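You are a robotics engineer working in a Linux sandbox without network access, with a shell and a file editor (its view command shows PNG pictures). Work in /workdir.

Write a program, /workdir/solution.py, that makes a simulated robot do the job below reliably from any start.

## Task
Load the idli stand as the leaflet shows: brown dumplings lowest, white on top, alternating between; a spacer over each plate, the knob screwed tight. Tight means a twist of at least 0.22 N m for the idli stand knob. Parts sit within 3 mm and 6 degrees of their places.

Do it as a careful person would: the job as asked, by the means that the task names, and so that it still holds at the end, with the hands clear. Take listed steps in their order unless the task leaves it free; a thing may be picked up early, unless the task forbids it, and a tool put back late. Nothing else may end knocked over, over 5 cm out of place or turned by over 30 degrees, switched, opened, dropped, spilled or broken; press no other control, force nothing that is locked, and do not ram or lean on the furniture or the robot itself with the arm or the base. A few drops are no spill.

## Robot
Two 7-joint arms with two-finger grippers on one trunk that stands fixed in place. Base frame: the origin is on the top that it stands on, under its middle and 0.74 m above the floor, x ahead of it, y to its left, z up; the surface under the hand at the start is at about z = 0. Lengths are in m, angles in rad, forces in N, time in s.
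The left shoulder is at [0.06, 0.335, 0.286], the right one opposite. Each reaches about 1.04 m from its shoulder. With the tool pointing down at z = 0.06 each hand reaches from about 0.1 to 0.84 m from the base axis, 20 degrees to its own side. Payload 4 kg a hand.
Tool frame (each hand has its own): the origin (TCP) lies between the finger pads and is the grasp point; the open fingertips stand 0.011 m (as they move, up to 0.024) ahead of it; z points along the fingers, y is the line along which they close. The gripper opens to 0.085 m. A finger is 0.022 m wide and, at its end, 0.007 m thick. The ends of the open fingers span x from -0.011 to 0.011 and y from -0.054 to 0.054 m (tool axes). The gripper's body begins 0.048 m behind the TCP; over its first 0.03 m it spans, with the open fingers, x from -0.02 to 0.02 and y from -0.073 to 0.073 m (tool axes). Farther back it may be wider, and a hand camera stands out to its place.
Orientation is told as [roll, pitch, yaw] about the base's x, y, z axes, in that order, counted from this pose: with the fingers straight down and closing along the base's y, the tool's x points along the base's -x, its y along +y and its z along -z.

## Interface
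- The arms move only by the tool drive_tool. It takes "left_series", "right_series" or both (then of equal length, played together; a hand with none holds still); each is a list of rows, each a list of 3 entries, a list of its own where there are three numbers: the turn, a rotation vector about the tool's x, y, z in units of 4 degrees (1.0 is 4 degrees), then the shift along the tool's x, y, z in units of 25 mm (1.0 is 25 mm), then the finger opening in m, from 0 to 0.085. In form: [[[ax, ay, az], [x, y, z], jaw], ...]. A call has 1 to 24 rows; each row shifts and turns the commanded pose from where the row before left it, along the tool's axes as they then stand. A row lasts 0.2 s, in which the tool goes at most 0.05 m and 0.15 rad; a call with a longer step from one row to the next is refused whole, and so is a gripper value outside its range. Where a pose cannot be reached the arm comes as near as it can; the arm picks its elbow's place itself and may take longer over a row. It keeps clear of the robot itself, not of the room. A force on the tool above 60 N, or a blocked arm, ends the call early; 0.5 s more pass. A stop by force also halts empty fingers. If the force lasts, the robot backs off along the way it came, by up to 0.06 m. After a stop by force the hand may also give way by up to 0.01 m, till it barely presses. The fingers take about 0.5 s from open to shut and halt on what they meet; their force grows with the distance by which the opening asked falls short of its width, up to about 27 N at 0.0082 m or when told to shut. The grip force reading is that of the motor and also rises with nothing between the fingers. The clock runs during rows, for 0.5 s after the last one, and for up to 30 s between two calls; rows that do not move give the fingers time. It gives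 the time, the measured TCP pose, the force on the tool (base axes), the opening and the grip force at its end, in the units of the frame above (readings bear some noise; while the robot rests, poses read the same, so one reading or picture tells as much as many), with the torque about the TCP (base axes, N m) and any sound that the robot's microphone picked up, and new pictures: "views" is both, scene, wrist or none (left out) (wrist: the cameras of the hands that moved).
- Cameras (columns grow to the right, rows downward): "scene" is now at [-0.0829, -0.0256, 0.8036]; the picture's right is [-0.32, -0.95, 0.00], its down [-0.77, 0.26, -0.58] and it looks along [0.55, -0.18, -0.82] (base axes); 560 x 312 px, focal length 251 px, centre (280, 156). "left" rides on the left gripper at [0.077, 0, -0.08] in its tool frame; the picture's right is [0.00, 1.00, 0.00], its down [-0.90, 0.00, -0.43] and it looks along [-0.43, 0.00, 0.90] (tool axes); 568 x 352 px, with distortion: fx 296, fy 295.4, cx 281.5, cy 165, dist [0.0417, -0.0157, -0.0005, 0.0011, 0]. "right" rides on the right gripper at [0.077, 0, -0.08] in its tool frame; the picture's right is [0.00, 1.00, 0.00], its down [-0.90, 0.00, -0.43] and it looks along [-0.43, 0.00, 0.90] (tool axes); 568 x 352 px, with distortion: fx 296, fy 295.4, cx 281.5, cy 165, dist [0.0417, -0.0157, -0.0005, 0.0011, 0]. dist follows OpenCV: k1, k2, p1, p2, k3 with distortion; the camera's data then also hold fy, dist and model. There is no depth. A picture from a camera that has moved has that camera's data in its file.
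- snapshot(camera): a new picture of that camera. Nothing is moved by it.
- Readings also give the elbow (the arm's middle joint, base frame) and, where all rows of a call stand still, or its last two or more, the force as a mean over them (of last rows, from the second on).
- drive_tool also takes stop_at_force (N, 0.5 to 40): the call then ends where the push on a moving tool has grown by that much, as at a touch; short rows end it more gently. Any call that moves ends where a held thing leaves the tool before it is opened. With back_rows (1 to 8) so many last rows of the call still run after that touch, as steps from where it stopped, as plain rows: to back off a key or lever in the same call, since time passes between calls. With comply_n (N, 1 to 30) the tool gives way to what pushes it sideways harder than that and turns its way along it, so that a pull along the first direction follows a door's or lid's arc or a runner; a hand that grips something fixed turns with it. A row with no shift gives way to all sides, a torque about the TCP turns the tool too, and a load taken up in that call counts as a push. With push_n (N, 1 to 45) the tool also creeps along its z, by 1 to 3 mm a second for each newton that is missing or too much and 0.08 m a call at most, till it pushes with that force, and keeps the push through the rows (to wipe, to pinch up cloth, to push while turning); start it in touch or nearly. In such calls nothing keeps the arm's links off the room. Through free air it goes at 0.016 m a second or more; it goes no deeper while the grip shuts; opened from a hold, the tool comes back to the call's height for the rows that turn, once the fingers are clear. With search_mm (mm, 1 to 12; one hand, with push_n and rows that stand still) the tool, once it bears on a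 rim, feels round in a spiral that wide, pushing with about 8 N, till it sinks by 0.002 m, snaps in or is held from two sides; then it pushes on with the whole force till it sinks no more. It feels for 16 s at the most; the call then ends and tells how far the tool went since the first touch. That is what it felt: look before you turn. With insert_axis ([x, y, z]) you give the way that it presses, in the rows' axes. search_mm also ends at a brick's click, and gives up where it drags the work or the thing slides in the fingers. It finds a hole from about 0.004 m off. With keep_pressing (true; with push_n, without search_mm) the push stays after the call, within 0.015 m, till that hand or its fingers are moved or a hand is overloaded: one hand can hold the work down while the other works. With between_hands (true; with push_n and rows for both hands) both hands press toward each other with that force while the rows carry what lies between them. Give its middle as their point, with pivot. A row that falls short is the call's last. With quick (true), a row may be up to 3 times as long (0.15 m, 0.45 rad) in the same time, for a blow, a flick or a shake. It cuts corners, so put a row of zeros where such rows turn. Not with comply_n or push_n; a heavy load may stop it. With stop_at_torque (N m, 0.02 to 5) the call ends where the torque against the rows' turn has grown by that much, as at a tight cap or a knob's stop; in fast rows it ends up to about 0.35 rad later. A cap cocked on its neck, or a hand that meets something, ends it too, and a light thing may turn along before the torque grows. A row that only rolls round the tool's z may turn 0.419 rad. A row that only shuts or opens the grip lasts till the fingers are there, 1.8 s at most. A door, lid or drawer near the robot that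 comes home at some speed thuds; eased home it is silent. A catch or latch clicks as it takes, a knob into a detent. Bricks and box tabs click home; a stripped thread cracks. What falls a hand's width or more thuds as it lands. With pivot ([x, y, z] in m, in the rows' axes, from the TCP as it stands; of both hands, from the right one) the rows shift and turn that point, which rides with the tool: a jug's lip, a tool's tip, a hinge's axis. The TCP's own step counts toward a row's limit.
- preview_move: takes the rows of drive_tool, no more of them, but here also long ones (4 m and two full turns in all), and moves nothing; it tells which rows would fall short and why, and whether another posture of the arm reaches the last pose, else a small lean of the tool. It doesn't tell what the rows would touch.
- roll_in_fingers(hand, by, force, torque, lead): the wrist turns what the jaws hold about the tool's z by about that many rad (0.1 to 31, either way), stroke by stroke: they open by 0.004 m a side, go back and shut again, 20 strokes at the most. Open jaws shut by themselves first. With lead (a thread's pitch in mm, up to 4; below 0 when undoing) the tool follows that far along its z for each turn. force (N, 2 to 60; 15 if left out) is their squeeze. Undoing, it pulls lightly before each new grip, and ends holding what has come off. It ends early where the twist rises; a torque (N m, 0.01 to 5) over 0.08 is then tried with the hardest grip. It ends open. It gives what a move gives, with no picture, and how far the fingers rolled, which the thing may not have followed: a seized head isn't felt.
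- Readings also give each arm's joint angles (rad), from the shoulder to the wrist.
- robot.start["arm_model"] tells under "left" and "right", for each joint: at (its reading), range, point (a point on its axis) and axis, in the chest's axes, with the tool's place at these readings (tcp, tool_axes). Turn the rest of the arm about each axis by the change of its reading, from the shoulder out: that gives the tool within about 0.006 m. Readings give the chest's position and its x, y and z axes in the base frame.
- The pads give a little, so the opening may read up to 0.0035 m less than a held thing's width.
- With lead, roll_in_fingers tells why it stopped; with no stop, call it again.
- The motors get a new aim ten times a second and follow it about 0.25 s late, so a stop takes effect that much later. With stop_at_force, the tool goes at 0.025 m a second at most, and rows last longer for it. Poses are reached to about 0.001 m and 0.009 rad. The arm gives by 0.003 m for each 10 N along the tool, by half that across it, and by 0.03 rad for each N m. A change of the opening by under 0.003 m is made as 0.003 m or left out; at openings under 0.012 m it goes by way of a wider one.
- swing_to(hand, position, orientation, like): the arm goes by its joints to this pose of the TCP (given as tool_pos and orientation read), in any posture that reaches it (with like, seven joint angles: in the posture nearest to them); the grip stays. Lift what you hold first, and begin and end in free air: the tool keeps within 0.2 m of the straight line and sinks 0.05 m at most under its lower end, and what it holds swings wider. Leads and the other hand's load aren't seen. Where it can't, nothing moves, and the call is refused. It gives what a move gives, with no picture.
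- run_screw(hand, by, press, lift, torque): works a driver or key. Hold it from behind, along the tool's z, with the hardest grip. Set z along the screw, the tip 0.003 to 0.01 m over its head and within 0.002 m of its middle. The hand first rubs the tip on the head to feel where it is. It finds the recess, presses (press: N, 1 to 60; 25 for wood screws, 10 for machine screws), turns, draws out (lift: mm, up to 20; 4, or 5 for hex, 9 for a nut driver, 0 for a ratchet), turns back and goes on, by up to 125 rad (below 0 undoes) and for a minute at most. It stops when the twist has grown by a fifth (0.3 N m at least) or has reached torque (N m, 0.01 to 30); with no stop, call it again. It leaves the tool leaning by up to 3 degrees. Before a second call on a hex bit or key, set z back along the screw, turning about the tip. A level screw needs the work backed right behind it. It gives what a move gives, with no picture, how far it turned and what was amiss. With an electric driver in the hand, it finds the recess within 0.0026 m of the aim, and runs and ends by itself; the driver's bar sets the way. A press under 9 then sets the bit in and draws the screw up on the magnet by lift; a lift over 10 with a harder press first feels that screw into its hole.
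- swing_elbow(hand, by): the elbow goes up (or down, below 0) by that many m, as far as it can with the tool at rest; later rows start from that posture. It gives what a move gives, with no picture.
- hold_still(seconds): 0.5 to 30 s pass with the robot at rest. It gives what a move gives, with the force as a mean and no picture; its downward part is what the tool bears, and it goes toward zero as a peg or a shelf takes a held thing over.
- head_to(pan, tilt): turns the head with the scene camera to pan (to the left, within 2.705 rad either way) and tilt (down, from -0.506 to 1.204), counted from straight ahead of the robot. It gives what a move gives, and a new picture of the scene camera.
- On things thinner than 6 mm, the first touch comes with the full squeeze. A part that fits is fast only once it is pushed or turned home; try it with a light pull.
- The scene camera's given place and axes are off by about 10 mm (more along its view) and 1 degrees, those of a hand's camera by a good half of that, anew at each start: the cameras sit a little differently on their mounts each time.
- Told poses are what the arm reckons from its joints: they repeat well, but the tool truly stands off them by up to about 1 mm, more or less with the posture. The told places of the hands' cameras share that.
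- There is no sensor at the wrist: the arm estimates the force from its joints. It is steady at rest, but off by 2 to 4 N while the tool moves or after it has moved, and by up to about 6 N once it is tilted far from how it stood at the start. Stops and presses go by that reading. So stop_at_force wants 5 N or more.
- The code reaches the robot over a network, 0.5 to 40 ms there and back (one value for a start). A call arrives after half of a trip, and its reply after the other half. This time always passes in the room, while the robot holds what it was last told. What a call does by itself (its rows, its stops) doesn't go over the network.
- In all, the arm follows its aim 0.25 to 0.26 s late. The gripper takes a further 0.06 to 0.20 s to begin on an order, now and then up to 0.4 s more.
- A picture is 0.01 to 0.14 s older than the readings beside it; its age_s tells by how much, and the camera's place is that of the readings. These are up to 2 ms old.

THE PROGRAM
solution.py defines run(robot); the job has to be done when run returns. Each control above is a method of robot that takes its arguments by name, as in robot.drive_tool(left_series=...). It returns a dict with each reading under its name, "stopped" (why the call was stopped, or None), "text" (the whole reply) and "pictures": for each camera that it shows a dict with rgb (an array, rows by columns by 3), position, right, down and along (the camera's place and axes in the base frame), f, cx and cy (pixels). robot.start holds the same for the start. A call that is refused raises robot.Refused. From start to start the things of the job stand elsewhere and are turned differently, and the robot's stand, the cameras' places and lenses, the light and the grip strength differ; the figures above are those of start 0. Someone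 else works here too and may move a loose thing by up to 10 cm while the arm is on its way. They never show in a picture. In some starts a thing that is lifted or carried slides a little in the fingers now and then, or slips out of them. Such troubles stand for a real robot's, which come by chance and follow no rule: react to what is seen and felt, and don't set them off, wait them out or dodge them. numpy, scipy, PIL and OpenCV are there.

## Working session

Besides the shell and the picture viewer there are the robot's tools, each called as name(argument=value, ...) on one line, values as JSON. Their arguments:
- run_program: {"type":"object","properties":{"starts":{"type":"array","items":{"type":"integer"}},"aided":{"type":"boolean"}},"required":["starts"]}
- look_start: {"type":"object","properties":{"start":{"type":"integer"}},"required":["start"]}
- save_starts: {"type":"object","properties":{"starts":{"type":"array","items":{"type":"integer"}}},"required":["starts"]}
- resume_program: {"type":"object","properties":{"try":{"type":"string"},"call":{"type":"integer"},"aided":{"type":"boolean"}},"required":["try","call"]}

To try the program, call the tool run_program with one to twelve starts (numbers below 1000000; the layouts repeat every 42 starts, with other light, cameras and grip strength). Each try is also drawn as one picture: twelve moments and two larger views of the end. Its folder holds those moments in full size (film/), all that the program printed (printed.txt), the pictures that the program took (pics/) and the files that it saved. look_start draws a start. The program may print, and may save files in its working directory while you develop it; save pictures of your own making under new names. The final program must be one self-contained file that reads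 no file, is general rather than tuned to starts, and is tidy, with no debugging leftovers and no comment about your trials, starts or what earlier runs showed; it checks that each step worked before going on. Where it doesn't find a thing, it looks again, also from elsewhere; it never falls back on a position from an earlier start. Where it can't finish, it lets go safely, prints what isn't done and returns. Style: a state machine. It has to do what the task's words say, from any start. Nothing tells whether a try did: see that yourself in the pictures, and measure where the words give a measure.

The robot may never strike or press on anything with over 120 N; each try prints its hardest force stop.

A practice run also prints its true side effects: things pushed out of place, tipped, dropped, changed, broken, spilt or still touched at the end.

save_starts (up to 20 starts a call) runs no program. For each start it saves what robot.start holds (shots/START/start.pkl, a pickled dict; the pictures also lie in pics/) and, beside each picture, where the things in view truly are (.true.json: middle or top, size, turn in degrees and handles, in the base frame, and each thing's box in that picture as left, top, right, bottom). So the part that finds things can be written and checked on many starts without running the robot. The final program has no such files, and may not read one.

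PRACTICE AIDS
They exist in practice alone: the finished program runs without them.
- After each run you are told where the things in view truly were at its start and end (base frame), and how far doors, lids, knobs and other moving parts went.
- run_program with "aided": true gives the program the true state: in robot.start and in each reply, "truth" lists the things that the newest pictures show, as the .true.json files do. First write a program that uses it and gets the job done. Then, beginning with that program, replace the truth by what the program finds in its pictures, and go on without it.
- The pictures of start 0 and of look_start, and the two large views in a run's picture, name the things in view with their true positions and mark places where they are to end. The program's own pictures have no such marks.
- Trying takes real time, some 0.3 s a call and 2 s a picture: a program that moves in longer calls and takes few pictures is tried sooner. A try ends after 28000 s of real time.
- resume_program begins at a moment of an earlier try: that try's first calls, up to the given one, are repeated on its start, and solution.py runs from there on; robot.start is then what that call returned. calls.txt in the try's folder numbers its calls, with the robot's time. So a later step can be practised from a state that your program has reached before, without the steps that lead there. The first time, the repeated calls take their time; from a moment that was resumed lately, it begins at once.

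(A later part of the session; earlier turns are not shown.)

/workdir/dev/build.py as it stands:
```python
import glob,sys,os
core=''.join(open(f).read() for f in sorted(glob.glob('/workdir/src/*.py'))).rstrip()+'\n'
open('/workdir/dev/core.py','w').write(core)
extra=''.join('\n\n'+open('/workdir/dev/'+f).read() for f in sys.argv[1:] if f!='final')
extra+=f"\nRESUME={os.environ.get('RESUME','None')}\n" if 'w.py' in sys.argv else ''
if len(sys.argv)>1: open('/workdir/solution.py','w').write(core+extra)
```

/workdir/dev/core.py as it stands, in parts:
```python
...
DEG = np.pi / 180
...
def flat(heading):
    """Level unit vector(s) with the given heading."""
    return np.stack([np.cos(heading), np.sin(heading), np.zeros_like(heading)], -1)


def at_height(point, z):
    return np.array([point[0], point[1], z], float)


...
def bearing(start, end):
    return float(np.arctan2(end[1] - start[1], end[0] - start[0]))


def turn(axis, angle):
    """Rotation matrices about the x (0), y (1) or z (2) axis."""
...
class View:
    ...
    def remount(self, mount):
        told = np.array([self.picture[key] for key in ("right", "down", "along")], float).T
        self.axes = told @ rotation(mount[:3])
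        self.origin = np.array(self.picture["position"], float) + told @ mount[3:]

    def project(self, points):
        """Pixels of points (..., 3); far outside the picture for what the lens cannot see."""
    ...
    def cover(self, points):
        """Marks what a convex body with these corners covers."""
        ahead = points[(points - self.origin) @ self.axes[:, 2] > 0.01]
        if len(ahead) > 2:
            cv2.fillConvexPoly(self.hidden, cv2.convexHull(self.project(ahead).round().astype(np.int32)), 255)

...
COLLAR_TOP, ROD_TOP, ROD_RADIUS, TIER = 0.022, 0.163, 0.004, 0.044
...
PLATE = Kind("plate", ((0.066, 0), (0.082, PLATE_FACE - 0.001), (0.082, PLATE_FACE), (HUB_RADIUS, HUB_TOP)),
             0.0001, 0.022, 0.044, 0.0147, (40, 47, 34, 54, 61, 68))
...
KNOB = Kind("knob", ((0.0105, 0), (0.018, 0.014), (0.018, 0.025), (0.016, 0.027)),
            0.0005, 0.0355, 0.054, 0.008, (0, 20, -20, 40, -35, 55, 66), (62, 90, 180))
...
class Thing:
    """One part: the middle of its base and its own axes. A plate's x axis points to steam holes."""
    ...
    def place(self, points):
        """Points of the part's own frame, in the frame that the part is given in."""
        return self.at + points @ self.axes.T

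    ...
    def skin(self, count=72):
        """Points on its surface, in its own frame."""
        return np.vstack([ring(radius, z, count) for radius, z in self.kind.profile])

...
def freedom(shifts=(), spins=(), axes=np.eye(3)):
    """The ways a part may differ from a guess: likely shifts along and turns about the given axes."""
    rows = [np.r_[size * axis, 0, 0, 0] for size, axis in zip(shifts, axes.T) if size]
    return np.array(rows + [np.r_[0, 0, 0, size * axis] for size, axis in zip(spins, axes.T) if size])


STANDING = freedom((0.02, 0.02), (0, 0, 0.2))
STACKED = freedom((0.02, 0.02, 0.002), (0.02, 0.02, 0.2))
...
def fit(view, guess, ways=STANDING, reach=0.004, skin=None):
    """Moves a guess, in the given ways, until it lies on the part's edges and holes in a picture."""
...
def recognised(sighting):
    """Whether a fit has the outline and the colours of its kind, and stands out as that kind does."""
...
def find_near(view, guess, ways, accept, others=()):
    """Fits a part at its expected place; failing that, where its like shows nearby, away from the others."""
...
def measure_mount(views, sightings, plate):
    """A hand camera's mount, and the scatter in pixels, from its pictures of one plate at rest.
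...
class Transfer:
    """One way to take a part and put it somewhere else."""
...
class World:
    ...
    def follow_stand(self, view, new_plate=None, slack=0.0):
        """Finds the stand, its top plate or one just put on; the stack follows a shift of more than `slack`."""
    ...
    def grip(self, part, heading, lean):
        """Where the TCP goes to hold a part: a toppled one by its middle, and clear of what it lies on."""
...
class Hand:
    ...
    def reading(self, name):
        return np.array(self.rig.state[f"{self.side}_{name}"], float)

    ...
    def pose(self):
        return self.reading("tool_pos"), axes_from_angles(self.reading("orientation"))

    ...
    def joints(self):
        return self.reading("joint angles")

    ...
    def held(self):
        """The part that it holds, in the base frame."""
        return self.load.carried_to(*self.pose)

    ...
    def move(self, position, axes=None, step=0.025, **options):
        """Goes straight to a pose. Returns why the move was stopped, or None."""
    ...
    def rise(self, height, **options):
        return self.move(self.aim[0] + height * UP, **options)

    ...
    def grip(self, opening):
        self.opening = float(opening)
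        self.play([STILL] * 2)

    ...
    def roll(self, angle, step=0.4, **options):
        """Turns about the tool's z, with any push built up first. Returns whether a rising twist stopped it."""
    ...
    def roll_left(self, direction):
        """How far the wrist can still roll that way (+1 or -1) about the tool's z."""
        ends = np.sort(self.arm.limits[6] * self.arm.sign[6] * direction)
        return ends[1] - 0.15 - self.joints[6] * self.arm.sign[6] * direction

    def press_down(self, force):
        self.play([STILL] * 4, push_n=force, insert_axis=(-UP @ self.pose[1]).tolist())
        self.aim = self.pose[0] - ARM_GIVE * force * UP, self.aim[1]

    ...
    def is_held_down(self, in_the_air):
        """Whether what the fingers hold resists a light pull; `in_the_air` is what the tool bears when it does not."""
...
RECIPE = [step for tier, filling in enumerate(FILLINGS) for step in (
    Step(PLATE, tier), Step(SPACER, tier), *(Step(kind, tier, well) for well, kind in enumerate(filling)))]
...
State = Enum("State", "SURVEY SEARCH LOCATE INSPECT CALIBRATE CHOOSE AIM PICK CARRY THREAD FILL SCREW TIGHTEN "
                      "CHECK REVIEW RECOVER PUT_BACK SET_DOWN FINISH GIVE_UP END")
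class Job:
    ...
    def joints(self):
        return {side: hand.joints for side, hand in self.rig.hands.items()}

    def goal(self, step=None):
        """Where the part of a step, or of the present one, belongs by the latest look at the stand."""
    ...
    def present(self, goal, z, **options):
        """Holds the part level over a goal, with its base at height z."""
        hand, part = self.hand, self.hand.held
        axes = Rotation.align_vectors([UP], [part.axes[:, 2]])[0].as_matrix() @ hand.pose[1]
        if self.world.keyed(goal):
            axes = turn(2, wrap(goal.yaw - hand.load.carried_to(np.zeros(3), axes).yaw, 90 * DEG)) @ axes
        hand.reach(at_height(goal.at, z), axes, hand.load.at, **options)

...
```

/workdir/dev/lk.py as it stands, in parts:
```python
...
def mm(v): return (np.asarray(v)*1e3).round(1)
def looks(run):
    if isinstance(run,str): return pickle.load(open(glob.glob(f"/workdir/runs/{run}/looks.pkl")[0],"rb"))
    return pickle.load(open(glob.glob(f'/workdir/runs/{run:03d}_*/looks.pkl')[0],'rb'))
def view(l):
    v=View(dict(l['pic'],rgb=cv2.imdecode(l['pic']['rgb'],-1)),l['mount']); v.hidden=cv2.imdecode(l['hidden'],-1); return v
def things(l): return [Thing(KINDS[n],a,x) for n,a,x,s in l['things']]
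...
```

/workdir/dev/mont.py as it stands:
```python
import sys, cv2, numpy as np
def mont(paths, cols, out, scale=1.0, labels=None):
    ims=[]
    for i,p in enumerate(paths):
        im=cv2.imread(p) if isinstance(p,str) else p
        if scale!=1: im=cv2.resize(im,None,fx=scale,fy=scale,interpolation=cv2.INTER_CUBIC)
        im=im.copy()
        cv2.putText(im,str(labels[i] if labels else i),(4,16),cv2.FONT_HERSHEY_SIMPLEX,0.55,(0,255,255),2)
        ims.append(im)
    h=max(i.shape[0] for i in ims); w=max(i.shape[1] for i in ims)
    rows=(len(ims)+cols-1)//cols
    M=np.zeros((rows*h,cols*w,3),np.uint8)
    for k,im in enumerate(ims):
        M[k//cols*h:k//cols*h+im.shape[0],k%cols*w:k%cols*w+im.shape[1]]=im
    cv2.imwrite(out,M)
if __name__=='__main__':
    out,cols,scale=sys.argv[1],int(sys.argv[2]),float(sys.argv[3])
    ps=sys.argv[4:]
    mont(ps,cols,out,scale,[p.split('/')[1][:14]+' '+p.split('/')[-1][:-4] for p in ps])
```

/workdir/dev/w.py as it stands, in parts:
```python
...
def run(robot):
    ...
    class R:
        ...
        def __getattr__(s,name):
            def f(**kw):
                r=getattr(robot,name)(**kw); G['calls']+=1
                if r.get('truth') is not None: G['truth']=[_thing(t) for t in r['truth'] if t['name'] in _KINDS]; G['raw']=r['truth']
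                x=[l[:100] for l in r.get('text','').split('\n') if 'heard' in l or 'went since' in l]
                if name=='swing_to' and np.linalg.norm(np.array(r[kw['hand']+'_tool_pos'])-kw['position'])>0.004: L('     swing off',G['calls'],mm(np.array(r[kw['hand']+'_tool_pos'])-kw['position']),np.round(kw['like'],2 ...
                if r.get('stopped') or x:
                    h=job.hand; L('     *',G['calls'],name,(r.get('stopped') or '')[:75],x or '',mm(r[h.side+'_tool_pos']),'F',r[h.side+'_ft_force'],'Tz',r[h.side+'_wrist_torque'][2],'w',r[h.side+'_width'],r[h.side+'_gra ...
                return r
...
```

```bash
cd /workdir/dev; cat > t7.py <<'EOF'
from lk import *
import os,re
def cal(run):
    ls=looks(run); s=open(f'/workdir/runs/{run}/log.txt').read()
    for a,b in re.findall(r'^calibrate \[\d+\] looks (\d+)-(\d+) t',s,re.M):
        L=ls[int(a):int(b)]; vs=[view(l) for l in L]; P=[t for t in things(L[0]) if t.kind is PLATE]
        plate=min(P,key=lambda p:sum(np.linalg.norm(v.project(p.middle)-(281,140)) for v in vs)-1000*p.at[2])
        V,S=[],[]
        for v in vs:
            g=Thing(PLATE,plate.at,S[0].thing.axes) if S else plate
            q=find_near(v,g,STACKED,lambda s:recognised(s) and len(s.holes)>=6)
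            if q: V.append(v); S.append(q)
        level=Thing(PLATE,at_height(S[0].thing.at,plate.at[2]),turn(2,S[0].thing.yaw))
        yield L,V,S,level
if __name__=='__main__':
  for run_ in sys.argv[1:]:
    for L,V,S,level in cal(run_):
        m,sc=measure_mount(V,S,level); print(run_,L[0]['side'],mm(level.at),(m[:3]/DEG).round(2).tolist(),mm(m[3:]),'%.2f'%sc)
        for v,q in zip(V,S):
            v.remount(m); f=fit(v,Thing(PLATE,level.at,q.thing.axes),freedom((0.02,0.02,0.02),(0,0,0.2)),0.004)
            print('    ',mm(f.thing.at-level.at),'yaw %.1f'%((f.thing.yaw-level.yaw)/DEG),'dist',mm(np.linalg.norm(v.origin-level.at)),'slant %.0f'%(np.arccos((v.origin-level.at)[2]/np.linalg.norm(v.origin-level.at))/DEG),'head %.0f'%(bearing((0,0),v.axes[:,0])/DEG),len(f.holes))
EOF
./py t7.py 064_start102 055_start62
```

```text
064_start102 left [482.6 353.5   0. ] [-0.43, 0.43, 0.21] [ 3.9  2.6 -3.9] 0.30
     [-8.5 -0.6 -0.5] yaw -0.2 dist 385.6 slant 1 head -140 12
     [-8.5 -0.1 -0.1] yaw -0.1 dist 205.1 slant 21 head 30 12
     [-8.1  0.5 -1.4] yaw -0.2 dist 386.3 slant 21 head -41 12
     [-8.  -0.8 -0.4] yaw -0.3 dist 385.4 slant 17 head 60 12
     [-8.4 -0.9 -0. ] yaw -0.2 dist 203.9 slant 19 head 140 12
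     [-8.5 -0.7 -0. ] yaw -0.3 dist 204.0 slant 15 head -50 12
     [-8.3 -0.5  0. ] yaw -0.3 dist 205.9 slant 17 head 160 12
064_start102 right [336.3 129.4 110. ] [-0.34, -0.18, 0.03] [-3.5 -3.2 -5. ] 1.27
     [-4.7 -0.4 -2.2] yaw 0.0 dist 385.4 slant 20 head 0 12
     [-3.  -0.2  0.1] yaw 0.1 dist 206.8 slant 1 head -170 12
     [-4.5 -0.2 -1.2] yaw 0.0 dist 204.7 slant 18 head 80 11
     [-4.  -0.4 -1.4] yaw 0.1 dist 387.2 slant 19 head 70 11
     [-4.9  1.1 -0.4] yaw 0.3 dist 206.6 slant 20 head -70 11
     [-3.2 -0.4 -2. ] yaw 0.0 dist 385.2 slant 17 head -70 11
     [-3.9 -0.4 -0.6] yaw 0.1 dist 206.1 slant 18 head -0 12
055_start62 right [555.8 180.    0. ] [-0.51, 0.1, -0.07] [1.7 2.4 0.2] 0.39
     [-1.4 -5.1  0.1] yaw 0.1 dist 271.8 slant 0 head -40 12
     [-1.3 -5.8 -0.2] yaw 0.0 dist 202.6 slant 21 head -120 12
     [-1.4 -5.8  0.1] yaw 0.0 dist 201.4 slant 17 head 60 12
     [-1.5 -5.6 -0. ] yaw 0.1 dist 200.8 slant 16 head -150 12
     [-1.2 -5.6 -0.4] yaw 0.1 dist 381.8 slant 1 head -110 12
     [-1.2 -5.9 -0.2] yaw 0.1 dist 381.2 slant 1 head 20 12
     [-0.8 -4.6 -0.2] yaw 0.1 dist 381.8 slant 21 head -10 12
055_start62 left [666.7 409.1   0. ] [-0.35, 0.51, 0.03] [ 2.9 -0.2 11.4] 1.30
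     [-1.8 -6.  -0.4] yaw -0.1 dist 370.3 slant 21 head -120 12
     [-3.4 -4.7 -0.8] yaw 0.0 dist 189.4 slant 20 head -0 12
     [-0.9 -6.9 -0.4] yaw -0.1 dist 370.3 slant 18 head 100 12
     [-2.4 -3.9 -0.7] yaw -0.1 dist 369.3 slant 17 head -60 12
     [-3.3 -5.9  0.2] yaw 0.0 dist 190.6 slant 20 head 180 12
     [-3.3 -4.6 -0.5] yaw -0.2 dist 260.0 slant 17 head -160 12
     [-3.5 -4.7 -0.7] yaw 0.0 dist 190.5 slant 20 head -70 12
```

```bash
cd /workdir/dev; cat > pre3.py <<'EOF'
def probe(job,L,G,mm,head,radii):
    h=job.hand; W=job.world; h.opening=0.0
    l=_pk.load(open('/workdir/runs/064_start102/looks.pkl','rb'))[104]; h.load=Thing(KNOB,l['load'][1]*[0,0,1],l['load'][2])
    job.plan=Transfer(0,h.side,None,job.goal(),0,0,0,h.joints,h.joints); hover=h.pose[0].copy()
    def look():
        v=h.look(); v.cover(h.held.place(1.1*h.held.skin(24))); W.follow_stand(v); out=[]
        for st in RECIPE[14:18]:
            g=job.goal(st); s=fit(v,g,STANDING,0.006); out.append(mm(s.thing.at-g.at)[:2].tolist() if s and s.shown>0.7 else None)
        return job.goal().at,out
    for r in radii:
        h.roll(np.pi-h.roll_left(-1)); a,_=look(); h.roll(-h.roll_left(-1)); b,d=look(); mid=(a+b)/2
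        print('mid',mm(mid)[:2],'delta tool',mm((b-a)/2@h.pose[1])[:2],'dumplings',d)
        job.present(Thing(KNOB,mid+r*1e-3*flat(head*DEG)),ROD_TOP+0.006,within=0.0004); air=h.bears
        h.rise(-0.014,step=0.003,stop_at_force=6); h.press_down(6); p0=h.pose[0]
        h.roll(h.roll_left(1),step=0.3,push_n=6); p1=h.pose[0]; F=h.reading('ft_force'); ok=h.is_held_down(air)
        print('  r',r,'head',head,'toolx %.0f'%(bearing((0,0),h.pose[1][:,0])/DEG),'caught',ok,mm(p0),mm(p1),F)
        if ok:
            h.move(h.pose[0]); h.grip(KNOB.clear); h.move(hover); h.roll(-h.roll_left(-1)); print('after',look()); break
        h.move(hover)
    job.tighten=lambda: State.END
EOF
RESUME="('064_start102',104,'TIGHTEN','right','probe(job,L,G,mm,0,(3,2,1,0,-1,-2))')" ./py build.py w.py pre3.py
```

```text
(no output)
```

resume_program(try="064_start102", call=517, aided=true)

```text
start 102: the program ran to its end; ended at 950 s after 18 calls; force stops 0; side effects: none; picture: runs/065_start102/film.png
truly, at the start (base frame, m): idli stand foot middle [0.333, 0.131, 0.081], turned -104.0 degrees; idli plate middle [0.258, 0.359, 0.013], turned -92.0 degrees; brass spacer middle [0.186, 0.126, 0.009], turned 49.0 degrees; ragi dumpling middle [0.265, -0.046, 0.021], turned -86.0 degrees; ragi dumpling middle [0.338, -0.109, 0.021], turned -49.0 degrees; ragi dumpling middle [0.411, -0.171, 0.021], turned -12.0 degrees; ragi dumpling middle [0.28, -0.249, 0.021], turned 25.0 degrees; idli plate middle [0.474, 0.353, 0.013], turned -70.0 degrees; brass spacer middle [0.447, 0.072, 0.009], turned 13.0 degrees; ragi dumpling middle [0.401, -0.036, 0.021], turned 62.0 degrees; rice dumpling middle [0.27, -0.114, 0.021], turned 99.0 degrees; ragi dumpling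 middle [0.343, -0.176, 0.021], turned 136.0 degrees; rice dumpling middle [0.415, -0.239, 0.021], turned 173.0 degrees; idli plate middle [0.261, 0.627, 0.013], turned 51.0 degrees; brass spacer middle [0.102, -0.145, 0.009], turned 13.0 degrees; rice dumpling middle [0.333, -0.041, 0.021], turned -150.0 degrees
truly, at the end (base frame, m): idli stand foot middle [0.334, 0.129, 0.081], turned -102.0 degrees; idli plate middle [0.334, 0.128, 0.035], turned -151.0 degrees; ragi dumpling middle [0.321, 0.082, 0.041], turned 24.0 degrees; ragi dumpling middle [0.378, 0.114, 0.041], turned 31.0 degrees; ragi dumpling middle [0.356, 0.086, 0.085], turned 155.0 degrees; idli plate middle [0.334, 0.128, 0.079], turned -107.0 degrees; brass spacer middle [0.334, 0.128, 0.057], turned 34.0 degrees; ragi dumpling middle [0.348, 0.171, 0.041], turned 36.0 degrees; rice dumpling middle [0.29, 0.141, 0.129], turned 83.0 degrees; ragi dumpling middle [0.313, 0.168, 0.085], turned -94.0 degrees; rice dumpling middle [0.378, 0.114, 0.129], turned -166.0 degrees; idli plate middle [0.334, 0.129, 0.123], turned 118.0 degrees; brass spacer middle [0.334, 0.129, 0.145], turned 32.0 degrees; rice dumpling middle [0.293, 0.105, 0.085], turned -141.0 degrees; rice dumpling middle [0.374, 0.149, 0.085], turned -92.0 degrees; rice dumpling middle [0.322, 0.084, 0.129], turned -74.0 degrees
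mid [332.  130.3] delta tool [-0.7 -0.6] dumplings [[0.1, -0.0], [1.1, 0.0], [-1.5, 0.4], None]
  r 3 head 0 toolx -63 caught True [334.  131.9 196.5] [332.3 132.9 194.3] [-4.7  2.3  6. ]
after (array([0.3, 0.1, 0.2]), [[-0.2, -0.9], [0.8, -1.1], [-1.1, -0.8], [-0.6, -1.2]])
tilted []
done 18 troubles 0 real 33
```

```bash
cd /workdir/dev; cat > pre3.py <<'EOF'
def probe(job,L,G,mm,aims,push=6):
    h=job.hand; W=job.world; h.opening=0.0
    l=_pk.load(open('/workdir/runs/064_start102/looks.pkl','rb'))[104]; h.load=Thing(KNOB,l['load'][1]*[0,0,1],l['load'][2])
    job.plan=Transfer(0,h.side,None,job.goal(),0,0,0,h.joints,h.joints); hover=h.pose[0].copy()
    def rep(t): print('   ',t,mm(h.pose[0]),h.reading('ft_force'),h.reading('wrist_torque').tolist(),'lean %.1f'%(np.arccos(-h.pose[1][2,2])/DEG),h.width)
    def look():
        v=h.look(); v.cover(h.held.place(1.1*h.held.skin(24))); W.follow_stand(v); out=[]
        for st in RECIPE[14:18]:
            g=job.goal(st); s=fit(v,g,STANDING,0.006); out.append(mm(s.thing.at-g.at)[:2].tolist() if s and s.shown>0.7 else None)
        return mm(job.goal().at)[:2],out
    for x,y in aims:
        h.roll(-h.roll_left(-1)); print(*look())
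        job.present(Thing(KNOB,np.array([x,y,0])*1e-3),ROD_TOP+0.006,within=0.0004); air=h.bears; rep('over')
        h.rise(-0.014,step=0.003,stop_at_force=6); rep('touch'); h.press_down(push); rep('press')
        h.roll(h.roll_left(1),step=0.3,push_n=push); rep('rolled')
        ok=False
        for k in range(5):
            h.rise(0.003); rep('pull')
            if h.bears>air+7: ok=True; h.rise(-0.003); break
        print('  aim',x,y,'caught',ok)
        if ok:
            h.move(h.pose[0]); h.grip(KNOB.clear); h.move(hover); h.roll(-h.roll_left(-1)); print('after',*look()); break
        h.move(hover)
    job.tighten=lambda: State.END
EOF
RESUME="('064_start102',104,'TIGHTEN','right','probe(job,L,G,mm,[(333.2,130.5),(333.4,128.6),(332,130.3)])')" ./py build.py w.py pre3.py; awk '$1>=518 && $1<=530' ../runs/064_start102/calls.txt | cut -c1-250
```

```text
518 922.5 s drive_tool
519 922.5 s snapshot
520 923.7 s drive_tool
521 924.4 s drive_tool
522 925.8 s drive_tool
523 927.1 s drive_tool
524 936.6 s drive_tool
525 937.3 s drive_tool
526 938.0 s drive_tool
527 938.7 s drive_tool
528 939.4 s drive_tool
529 940.1 s drive_tool
530 941.8 s drive_tool
```

resume_program(try="064_start102", call=517, aided=true)

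```text
start 102: the program ran to its end; ended at 951 s after 18 calls; force stops 0; side effects: none; picture: runs/066_start102/film.png
truly, at the start (base frame, m): idli stand foot middle [0.333, 0.131, 0.081], turned -104.0 degrees; idli plate middle [0.258, 0.359, 0.013], turned -92.0 degrees; brass spacer middle [0.186, 0.126, 0.009], turned 49.0 degrees; ragi dumpling middle [0.265, -0.046, 0.021], turned -86.0 degrees; ragi dumpling middle [0.338, -0.109, 0.021], turned -49.0 degrees; ragi dumpling middle [0.411, -0.171, 0.021], turned -12.0 degrees; ragi dumpling middle [0.28, -0.249, 0.021], turned 25.0 degrees; idli plate middle [0.474, 0.353, 0.013], turned -70.0 degrees; brass spacer middle [0.447, 0.072, 0.009], turned 13.0 degrees; ragi dumpling middle [0.401, -0.036, 0.021], turned 62.0 degrees; rice dumpling middle [0.27, -0.114, 0.021], turned 99.0 degrees; ragi dumpling middle [0.343, -0.176, 0.021], turned 136.0 degrees; rice dumpling middle [0.415, -0.239, 0.021], turned 173.0 degrees; idli plate middle [0.261, 0.627, 0.013], turned 51.0 degrees; brass spacer middle [0.102, -0.145, 0.009], turned 13.0 degrees; rice dumpling middle [0.333, -0.041, 0.021], turned -150.0 degrees
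truly, at the end (base frame, m): idli stand foot middle [0.334, 0.131, 0.081], turned -103.0 degrees; idli plate middle [0.333, 0.13, 0.035], turned -152.0 degrees; idli plate middle [0.334, 0.13, 0.079], turned -107.0 degrees; ragi dumpling middle [0.348, 0.174, 0.041], turned 35.0 degrees; rice dumpling middle [0.29, 0.144, 0.129], turned 82.0 degrees; ragi dumpling middle [0.313, 0.17, 0.085], turned -95.0 degrees; rice dumpling middle [0.377, 0.117, 0.129], turned -168.0 degrees; idli plate middle [0.334, 0.13, 0.123], turned 117.0 degrees; brass spacer middle [0.334, 0.13, 0.145], turned 34.0 degrees; rice dumpling middle [0.292, 0.108, 0.085], turned -142.0 degrees; rice dumpling middle [0.373, 0.151, 0.085], turned -93.0 degrees; rice dumpling middle [0.321, 0.086, 0.129], turned -74.0 degrees; rice dumpling middle [0.348, 0.174, 0.129], turned -98.0 degrees; idli stand knob middle [0.334, 0.131, 0.175], turned -99.0 degrees; dumpling tray middle [0.34, -0.143, 0.005], turned -86.0 degrees; leaflet middle [0.662, 0.008, 0.133], turned -88.0 degrees
[332.9 130.8] [[-0.1, -0.3], [1.0, -0.1], [-1.5, 0.2], None]
    over [333.9 130.3 198.6] [-0.7  1.7  0.5] [-0.33, 0.2, 0.08] lean 0.0 0.0356
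    touch [333.  132.2 192.5] [-0.4  5.   0.8] [-0.32, 0.06, 0.18] lean 0.3 0.0356
    press [333.  132.2 192.5] [-2.3  3.8  5.8] [-0.33, 0.09, 0.16] lean 0.4 0.0356
    rolled [332.4 131.5 191. ] [-2.   2.4  3.7] [-0.05, 0.16, 0.26] lean 0.2 0.0356
    pull [332.4 131.4 191. ] [-1.9  3.4 -0.4] [-0.11, 0.15, 0.24] lean 0.3 0.0356
    pull [332.5 131.1 191.1] [-1.3  4.2 -5.1] [-0.02, 0.13, 0.27] lean 0.3 0.0356
    pull [333.7 129.3 191.5] [ -0.8   0.8 -12.6] [-0.11, 0.29, 0.22] lean 0.2 0.0356
  aim 333.2 130.5 caught True
after [334.7 129.7] [[-0.5, -0.4], [0.4, -0.1], [-1.3, 0.1], [-1.1, -0.8]]
tilted []
done 18 troubles 0 real 27
```

```bash
cd /workdir/dev; RESUME="('064_start102',104,'TIGHTEN','right','probe(job,L,G,mm,[(333.0,127.0),(333.0,128.3),(333,129.5)])')" ./py build.py w.py pre3.py
```

```text
(no output)
```

resume_program(try="064_start102", call=517, aided=true)

```text
start 102: the program ran to its end; ended at 949 s after 16 calls; force stops 0; side effects: none; picture: runs/067_start102/film.png
truly, at the start (base frame, m): idli stand foot middle [0.333, 0.131, 0.081], turned -104.0 degrees; idli plate middle [0.258, 0.359, 0.013], turned -92.0 degrees; brass spacer middle [0.186, 0.126, 0.009], turned 49.0 degrees; ragi dumpling middle [0.265, -0.046, 0.021], turned -86.0 degrees; ragi dumpling middle [0.338, -0.109, 0.021], turned -49.0 degrees; ragi dumpling middle [0.411, -0.171, 0.021], turned -12.0 degrees; ragi dumpling middle [0.28, -0.249, 0.021], turned 25.0 degrees; idli plate middle [0.474, 0.353, 0.013], turned -70.0 degrees; brass spacer middle [0.447, 0.072, 0.009], turned 13.0 degrees; ragi dumpling middle [0.401, -0.036, 0.021], turned 62.0 degrees; rice dumpling middle [0.27, -0.114, 0.021], turned 99.0 degrees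; ragi dumpling middle [0.343, -0.176, 0.021], turned 136.0 degrees; rice dumpling middle [0.415, -0.239, 0.021], turned 173.0 degrees; idli plate middle [0.261, 0.627, 0.013], turned 51.0 degrees; brass spacer middle [0.102, -0.145, 0.009], turned 13.0 degrees; rice dumpling middle [0.333, -0.041, 0.021], turned -150.0 degrees
truly, at the end (base frame, m): idli stand foot middle [0.333, 0.127, 0.081], turned -104.0 degrees; idli plate middle [0.332, 0.126, 0.035], turned -153.0 degrees; idli plate middle [0.333, 0.126, 0.079], turned -109.0 degrees; ragi dumpling middle [0.348, 0.169, 0.041], turned 34.0 degrees; rice dumpling middle [0.29, 0.141, 0.129], turned 81.0 degrees; ragi dumpling middle [0.313, 0.167, 0.085], turned -96.0 degrees; rice dumpling middle [0.375, 0.112, 0.129], turned -168.0 degrees; idli plate middle [0.332, 0.126, 0.123], turned 116.0 degrees; brass spacer middle [0.333, 0.126, 0.145], turned 32.0 degrees; rice dumpling middle [0.291, 0.105, 0.085], turned -143.0 degrees; rice dumpling middle [0.373, 0.146, 0.085], turned -94.0 degrees; rice dumpling middle [0.319, 0.083, 0.129], turned -76.0 degrees; rice dumpling middle [0.348, 0.169, 0.129], turned -99.0 degrees; idli stand knob middle [0.333, 0.127, 0.176], turned -99.0 degrees; dumpling tray middle [0.34, -0.143, 0.005], turned -86.0 degrees; leaflet middle [0.662, 0.008, 0.133], turned -88.0 degrees
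[332.9 130.8] [[-0.1, -0.3], [1.0, -0.1], [-1.5, 0.2], None]
    over [332.8 127.4 197.9] [-0.3  2.  -0.4] [-0.32, 0.29, 0.08] lean 0.2 0.0356
    touch [332.6 127.8 193.5] [-0.7  1.   0.2] [-0.25, 0.14, 0.33] lean 0.2 0.0356
    press [332.6 127.9 193.5] [-0.8  0.2  5.1] [-0.27, 0.15, 0.33] lean 0.1 0.0356
    rolled [332.9 130.7 192. ] [-0.5  7.8  2.6] [-0.29, 0.23, 0.09] lean 0.4 0.0356
    pull [332.9 130.5 192. ] [-0.7  6.8 -1.3] [-0.2, 0.08, 0.03] lean 0.4 0.0356
    pull [332.5 128.6 192. ] [-1.   5.6 -5.7] [-0.33, 0.03, 0.12] lean 0.3 0.0356
    pull [332.  126.6 191.8] [ -1.6   2.8 -11.8] [-0.31, 0.0, 0.08] lean 0.3 0.0356
  aim 333.0 127.0 caught True
after [333.8 125.9] [[-0.3, -0.4], [1.0, -0.2], [-1.5, 0.2], [-0.5, -1.1]]
tilted []
done 18 troubles 0 real 29
```

```bash
cd /workdir/dev; cat > pre4.py <<'EOF'
def probe(job,L,G,mm):
    h=job.hand; h.opening=0.0
    def rep(t): print('   ',t,mm(h.pose[0]),h.reading('ft_force'),h.reading('wrist_torque').tolist(),'lean %.1f'%(np.arccos(-h.pose[1][2,2])/DEG),'j7 %.2f'%h.joints[6],'yaw %.0f'%(bearing((0,0),h.pose[1][:,0])/DEG),h.width)
    rep('press'); h.roll(h.roll_left(1),step=0.3,push_n=6); rep('rolled')
    for k in range(5):
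        h.rise(0.003); rep('pull')
        if h.bears>7: break
    h.look()
    job.tighten=lambda: State.END
EOF
RESUME="('064_start102',104,'TIGHTEN','right','probe(job,L,G,mm)')" ./py build.py w.py pre4.py
```

```text
(no output)
```

resume_program(try="064_start102", call=523, aided=true)

```text
start 102: the program ran to its end; ended at 940 s after 7 calls; force stops 0; side effects: idli knob is still touched; picture: runs/068_start102/film.png
truly, at the start (base frame, m): idli stand foot middle [0.333, 0.131, 0.081], turned -104.0 degrees; idli plate middle [0.258, 0.359, 0.013], turned -92.0 degrees; brass spacer middle [0.186, 0.126, 0.009], turned 49.0 degrees; ragi dumpling middle [0.265, -0.046, 0.021], turned -86.0 degrees; ragi dumpling middle [0.338, -0.109, 0.021], turned -49.0 degrees; ragi dumpling middle [0.411, -0.171, 0.021], turned -12.0 degrees; ragi dumpling middle [0.28, -0.249, 0.021], turned 25.0 degrees; idli plate middle [0.474, 0.353, 0.013], turned -70.0 degrees; brass spacer middle [0.447, 0.072, 0.009], turned 13.0 degrees; ragi dumpling middle [0.401, -0.036, 0.021], turned 62.0 degrees; rice dumpling middle [0.27, -0.114, 0.021], turned 99.0 degrees; ragi dumpling middle [0.343, -0.176, 0.021], turned 136.0 degrees; rice dumpling middle [0.415, -0.239, 0.021], turned 173.0 degrees; idli plate middle [0.261, 0.627, 0.013], turned 51.0 degrees; brass spacer middle [0.102, -0.145, 0.009], turned 13.0 degrees; rice dumpling middle [0.333, -0.041, 0.021], turned -150.0 degrees
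truly, at the end (base frame, m): idli stand foot middle [0.332, 0.131, 0.081], turned -103.0 degrees; idli plate middle [0.332, 0.13, 0.035], turned -153.0 degrees; ragi dumpling middle [0.352, 0.088, 0.085], turned 154.0 degrees; idli plate middle [0.332, 0.13, 0.079], turned -108.0 degrees; ragi dumpling middle [0.347, 0.173, 0.041], turned 35.0 degrees; rice dumpling middle [0.289, 0.145, 0.129], turned 82.0 degrees; ragi dumpling middle [0.312, 0.17, 0.085], turned -95.0 degrees; rice dumpling middle [0.375, 0.117, 0.129], turned -168.0 degrees; idli plate middle [0.332, 0.13, 0.123], turned 117.0 degrees; brass spacer middle [0.332, 0.131, 0.145], turned 32.0 degrees; rice dumpling middle [0.372, 0.151, 0.085], turned -93.0 degrees; rice dumpling middle [0.319, 0.087, 0.129], turned -75.0 degrees; rice dumpling middle [0.346, 0.174, 0.128], turned -98.0 degrees; idli stand knob middle [0.333, 0.13, 0.189], turned -106.0 degrees; dumpling tray middle [0.34, -0.143, 0.005], turned -86.0 degrees; leaflet middle [0.662, 0.008, 0.133], turned -88.0 degrees
    press [333.1 131.2 192.7] [-0.2  3.3  6.1] [-0.27, 0.1, 0.11] lean 0.2 j7 2.54 yaw -111 0.0351
    rolled [333.2 131.1 192.3] [-0.2  3.3  4.3] [-0.26, 0.19, 0.27] lean 0.2 j7 -2.27 yaw -62 0.0351
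    pull [333.  130.7 192.3] [0.2 2.1 0.8] [-0.27, 0.29, 0.22] lean 0.2 j7 -2.27 yaw -62 0.0351
    pull [332.9 130.3 194. ] [ 0.3  1.5 -2. ] [-0.24, 0.31, 0.23] lean 0.2 j7 -2.26 yaw -62 0.0351
    pull [333.1 130.  197.9] [ 1.1  1.7 -1.7] [-0.25, 0.46, 0.06] lean 0.2 j7 -2.26 yaw -62 0.0351
    pull [333.3 129.9 201.2] [ 1.3  2.4 -2.4] [-0.44, 0.52, -0.02] lean 0.2 j7 -2.26 yaw -62 0.0351
    pull [333.  130.  204.1] [ 0.9  1.  -1.8] [-0.27, 0.5, 0.02] lean 0.2 j7 -2.26 yaw -62 0.0351
tilted [('knob', [333.0, 130.0, 175.5], 4)]
done 18 troubles 0 real 15
```

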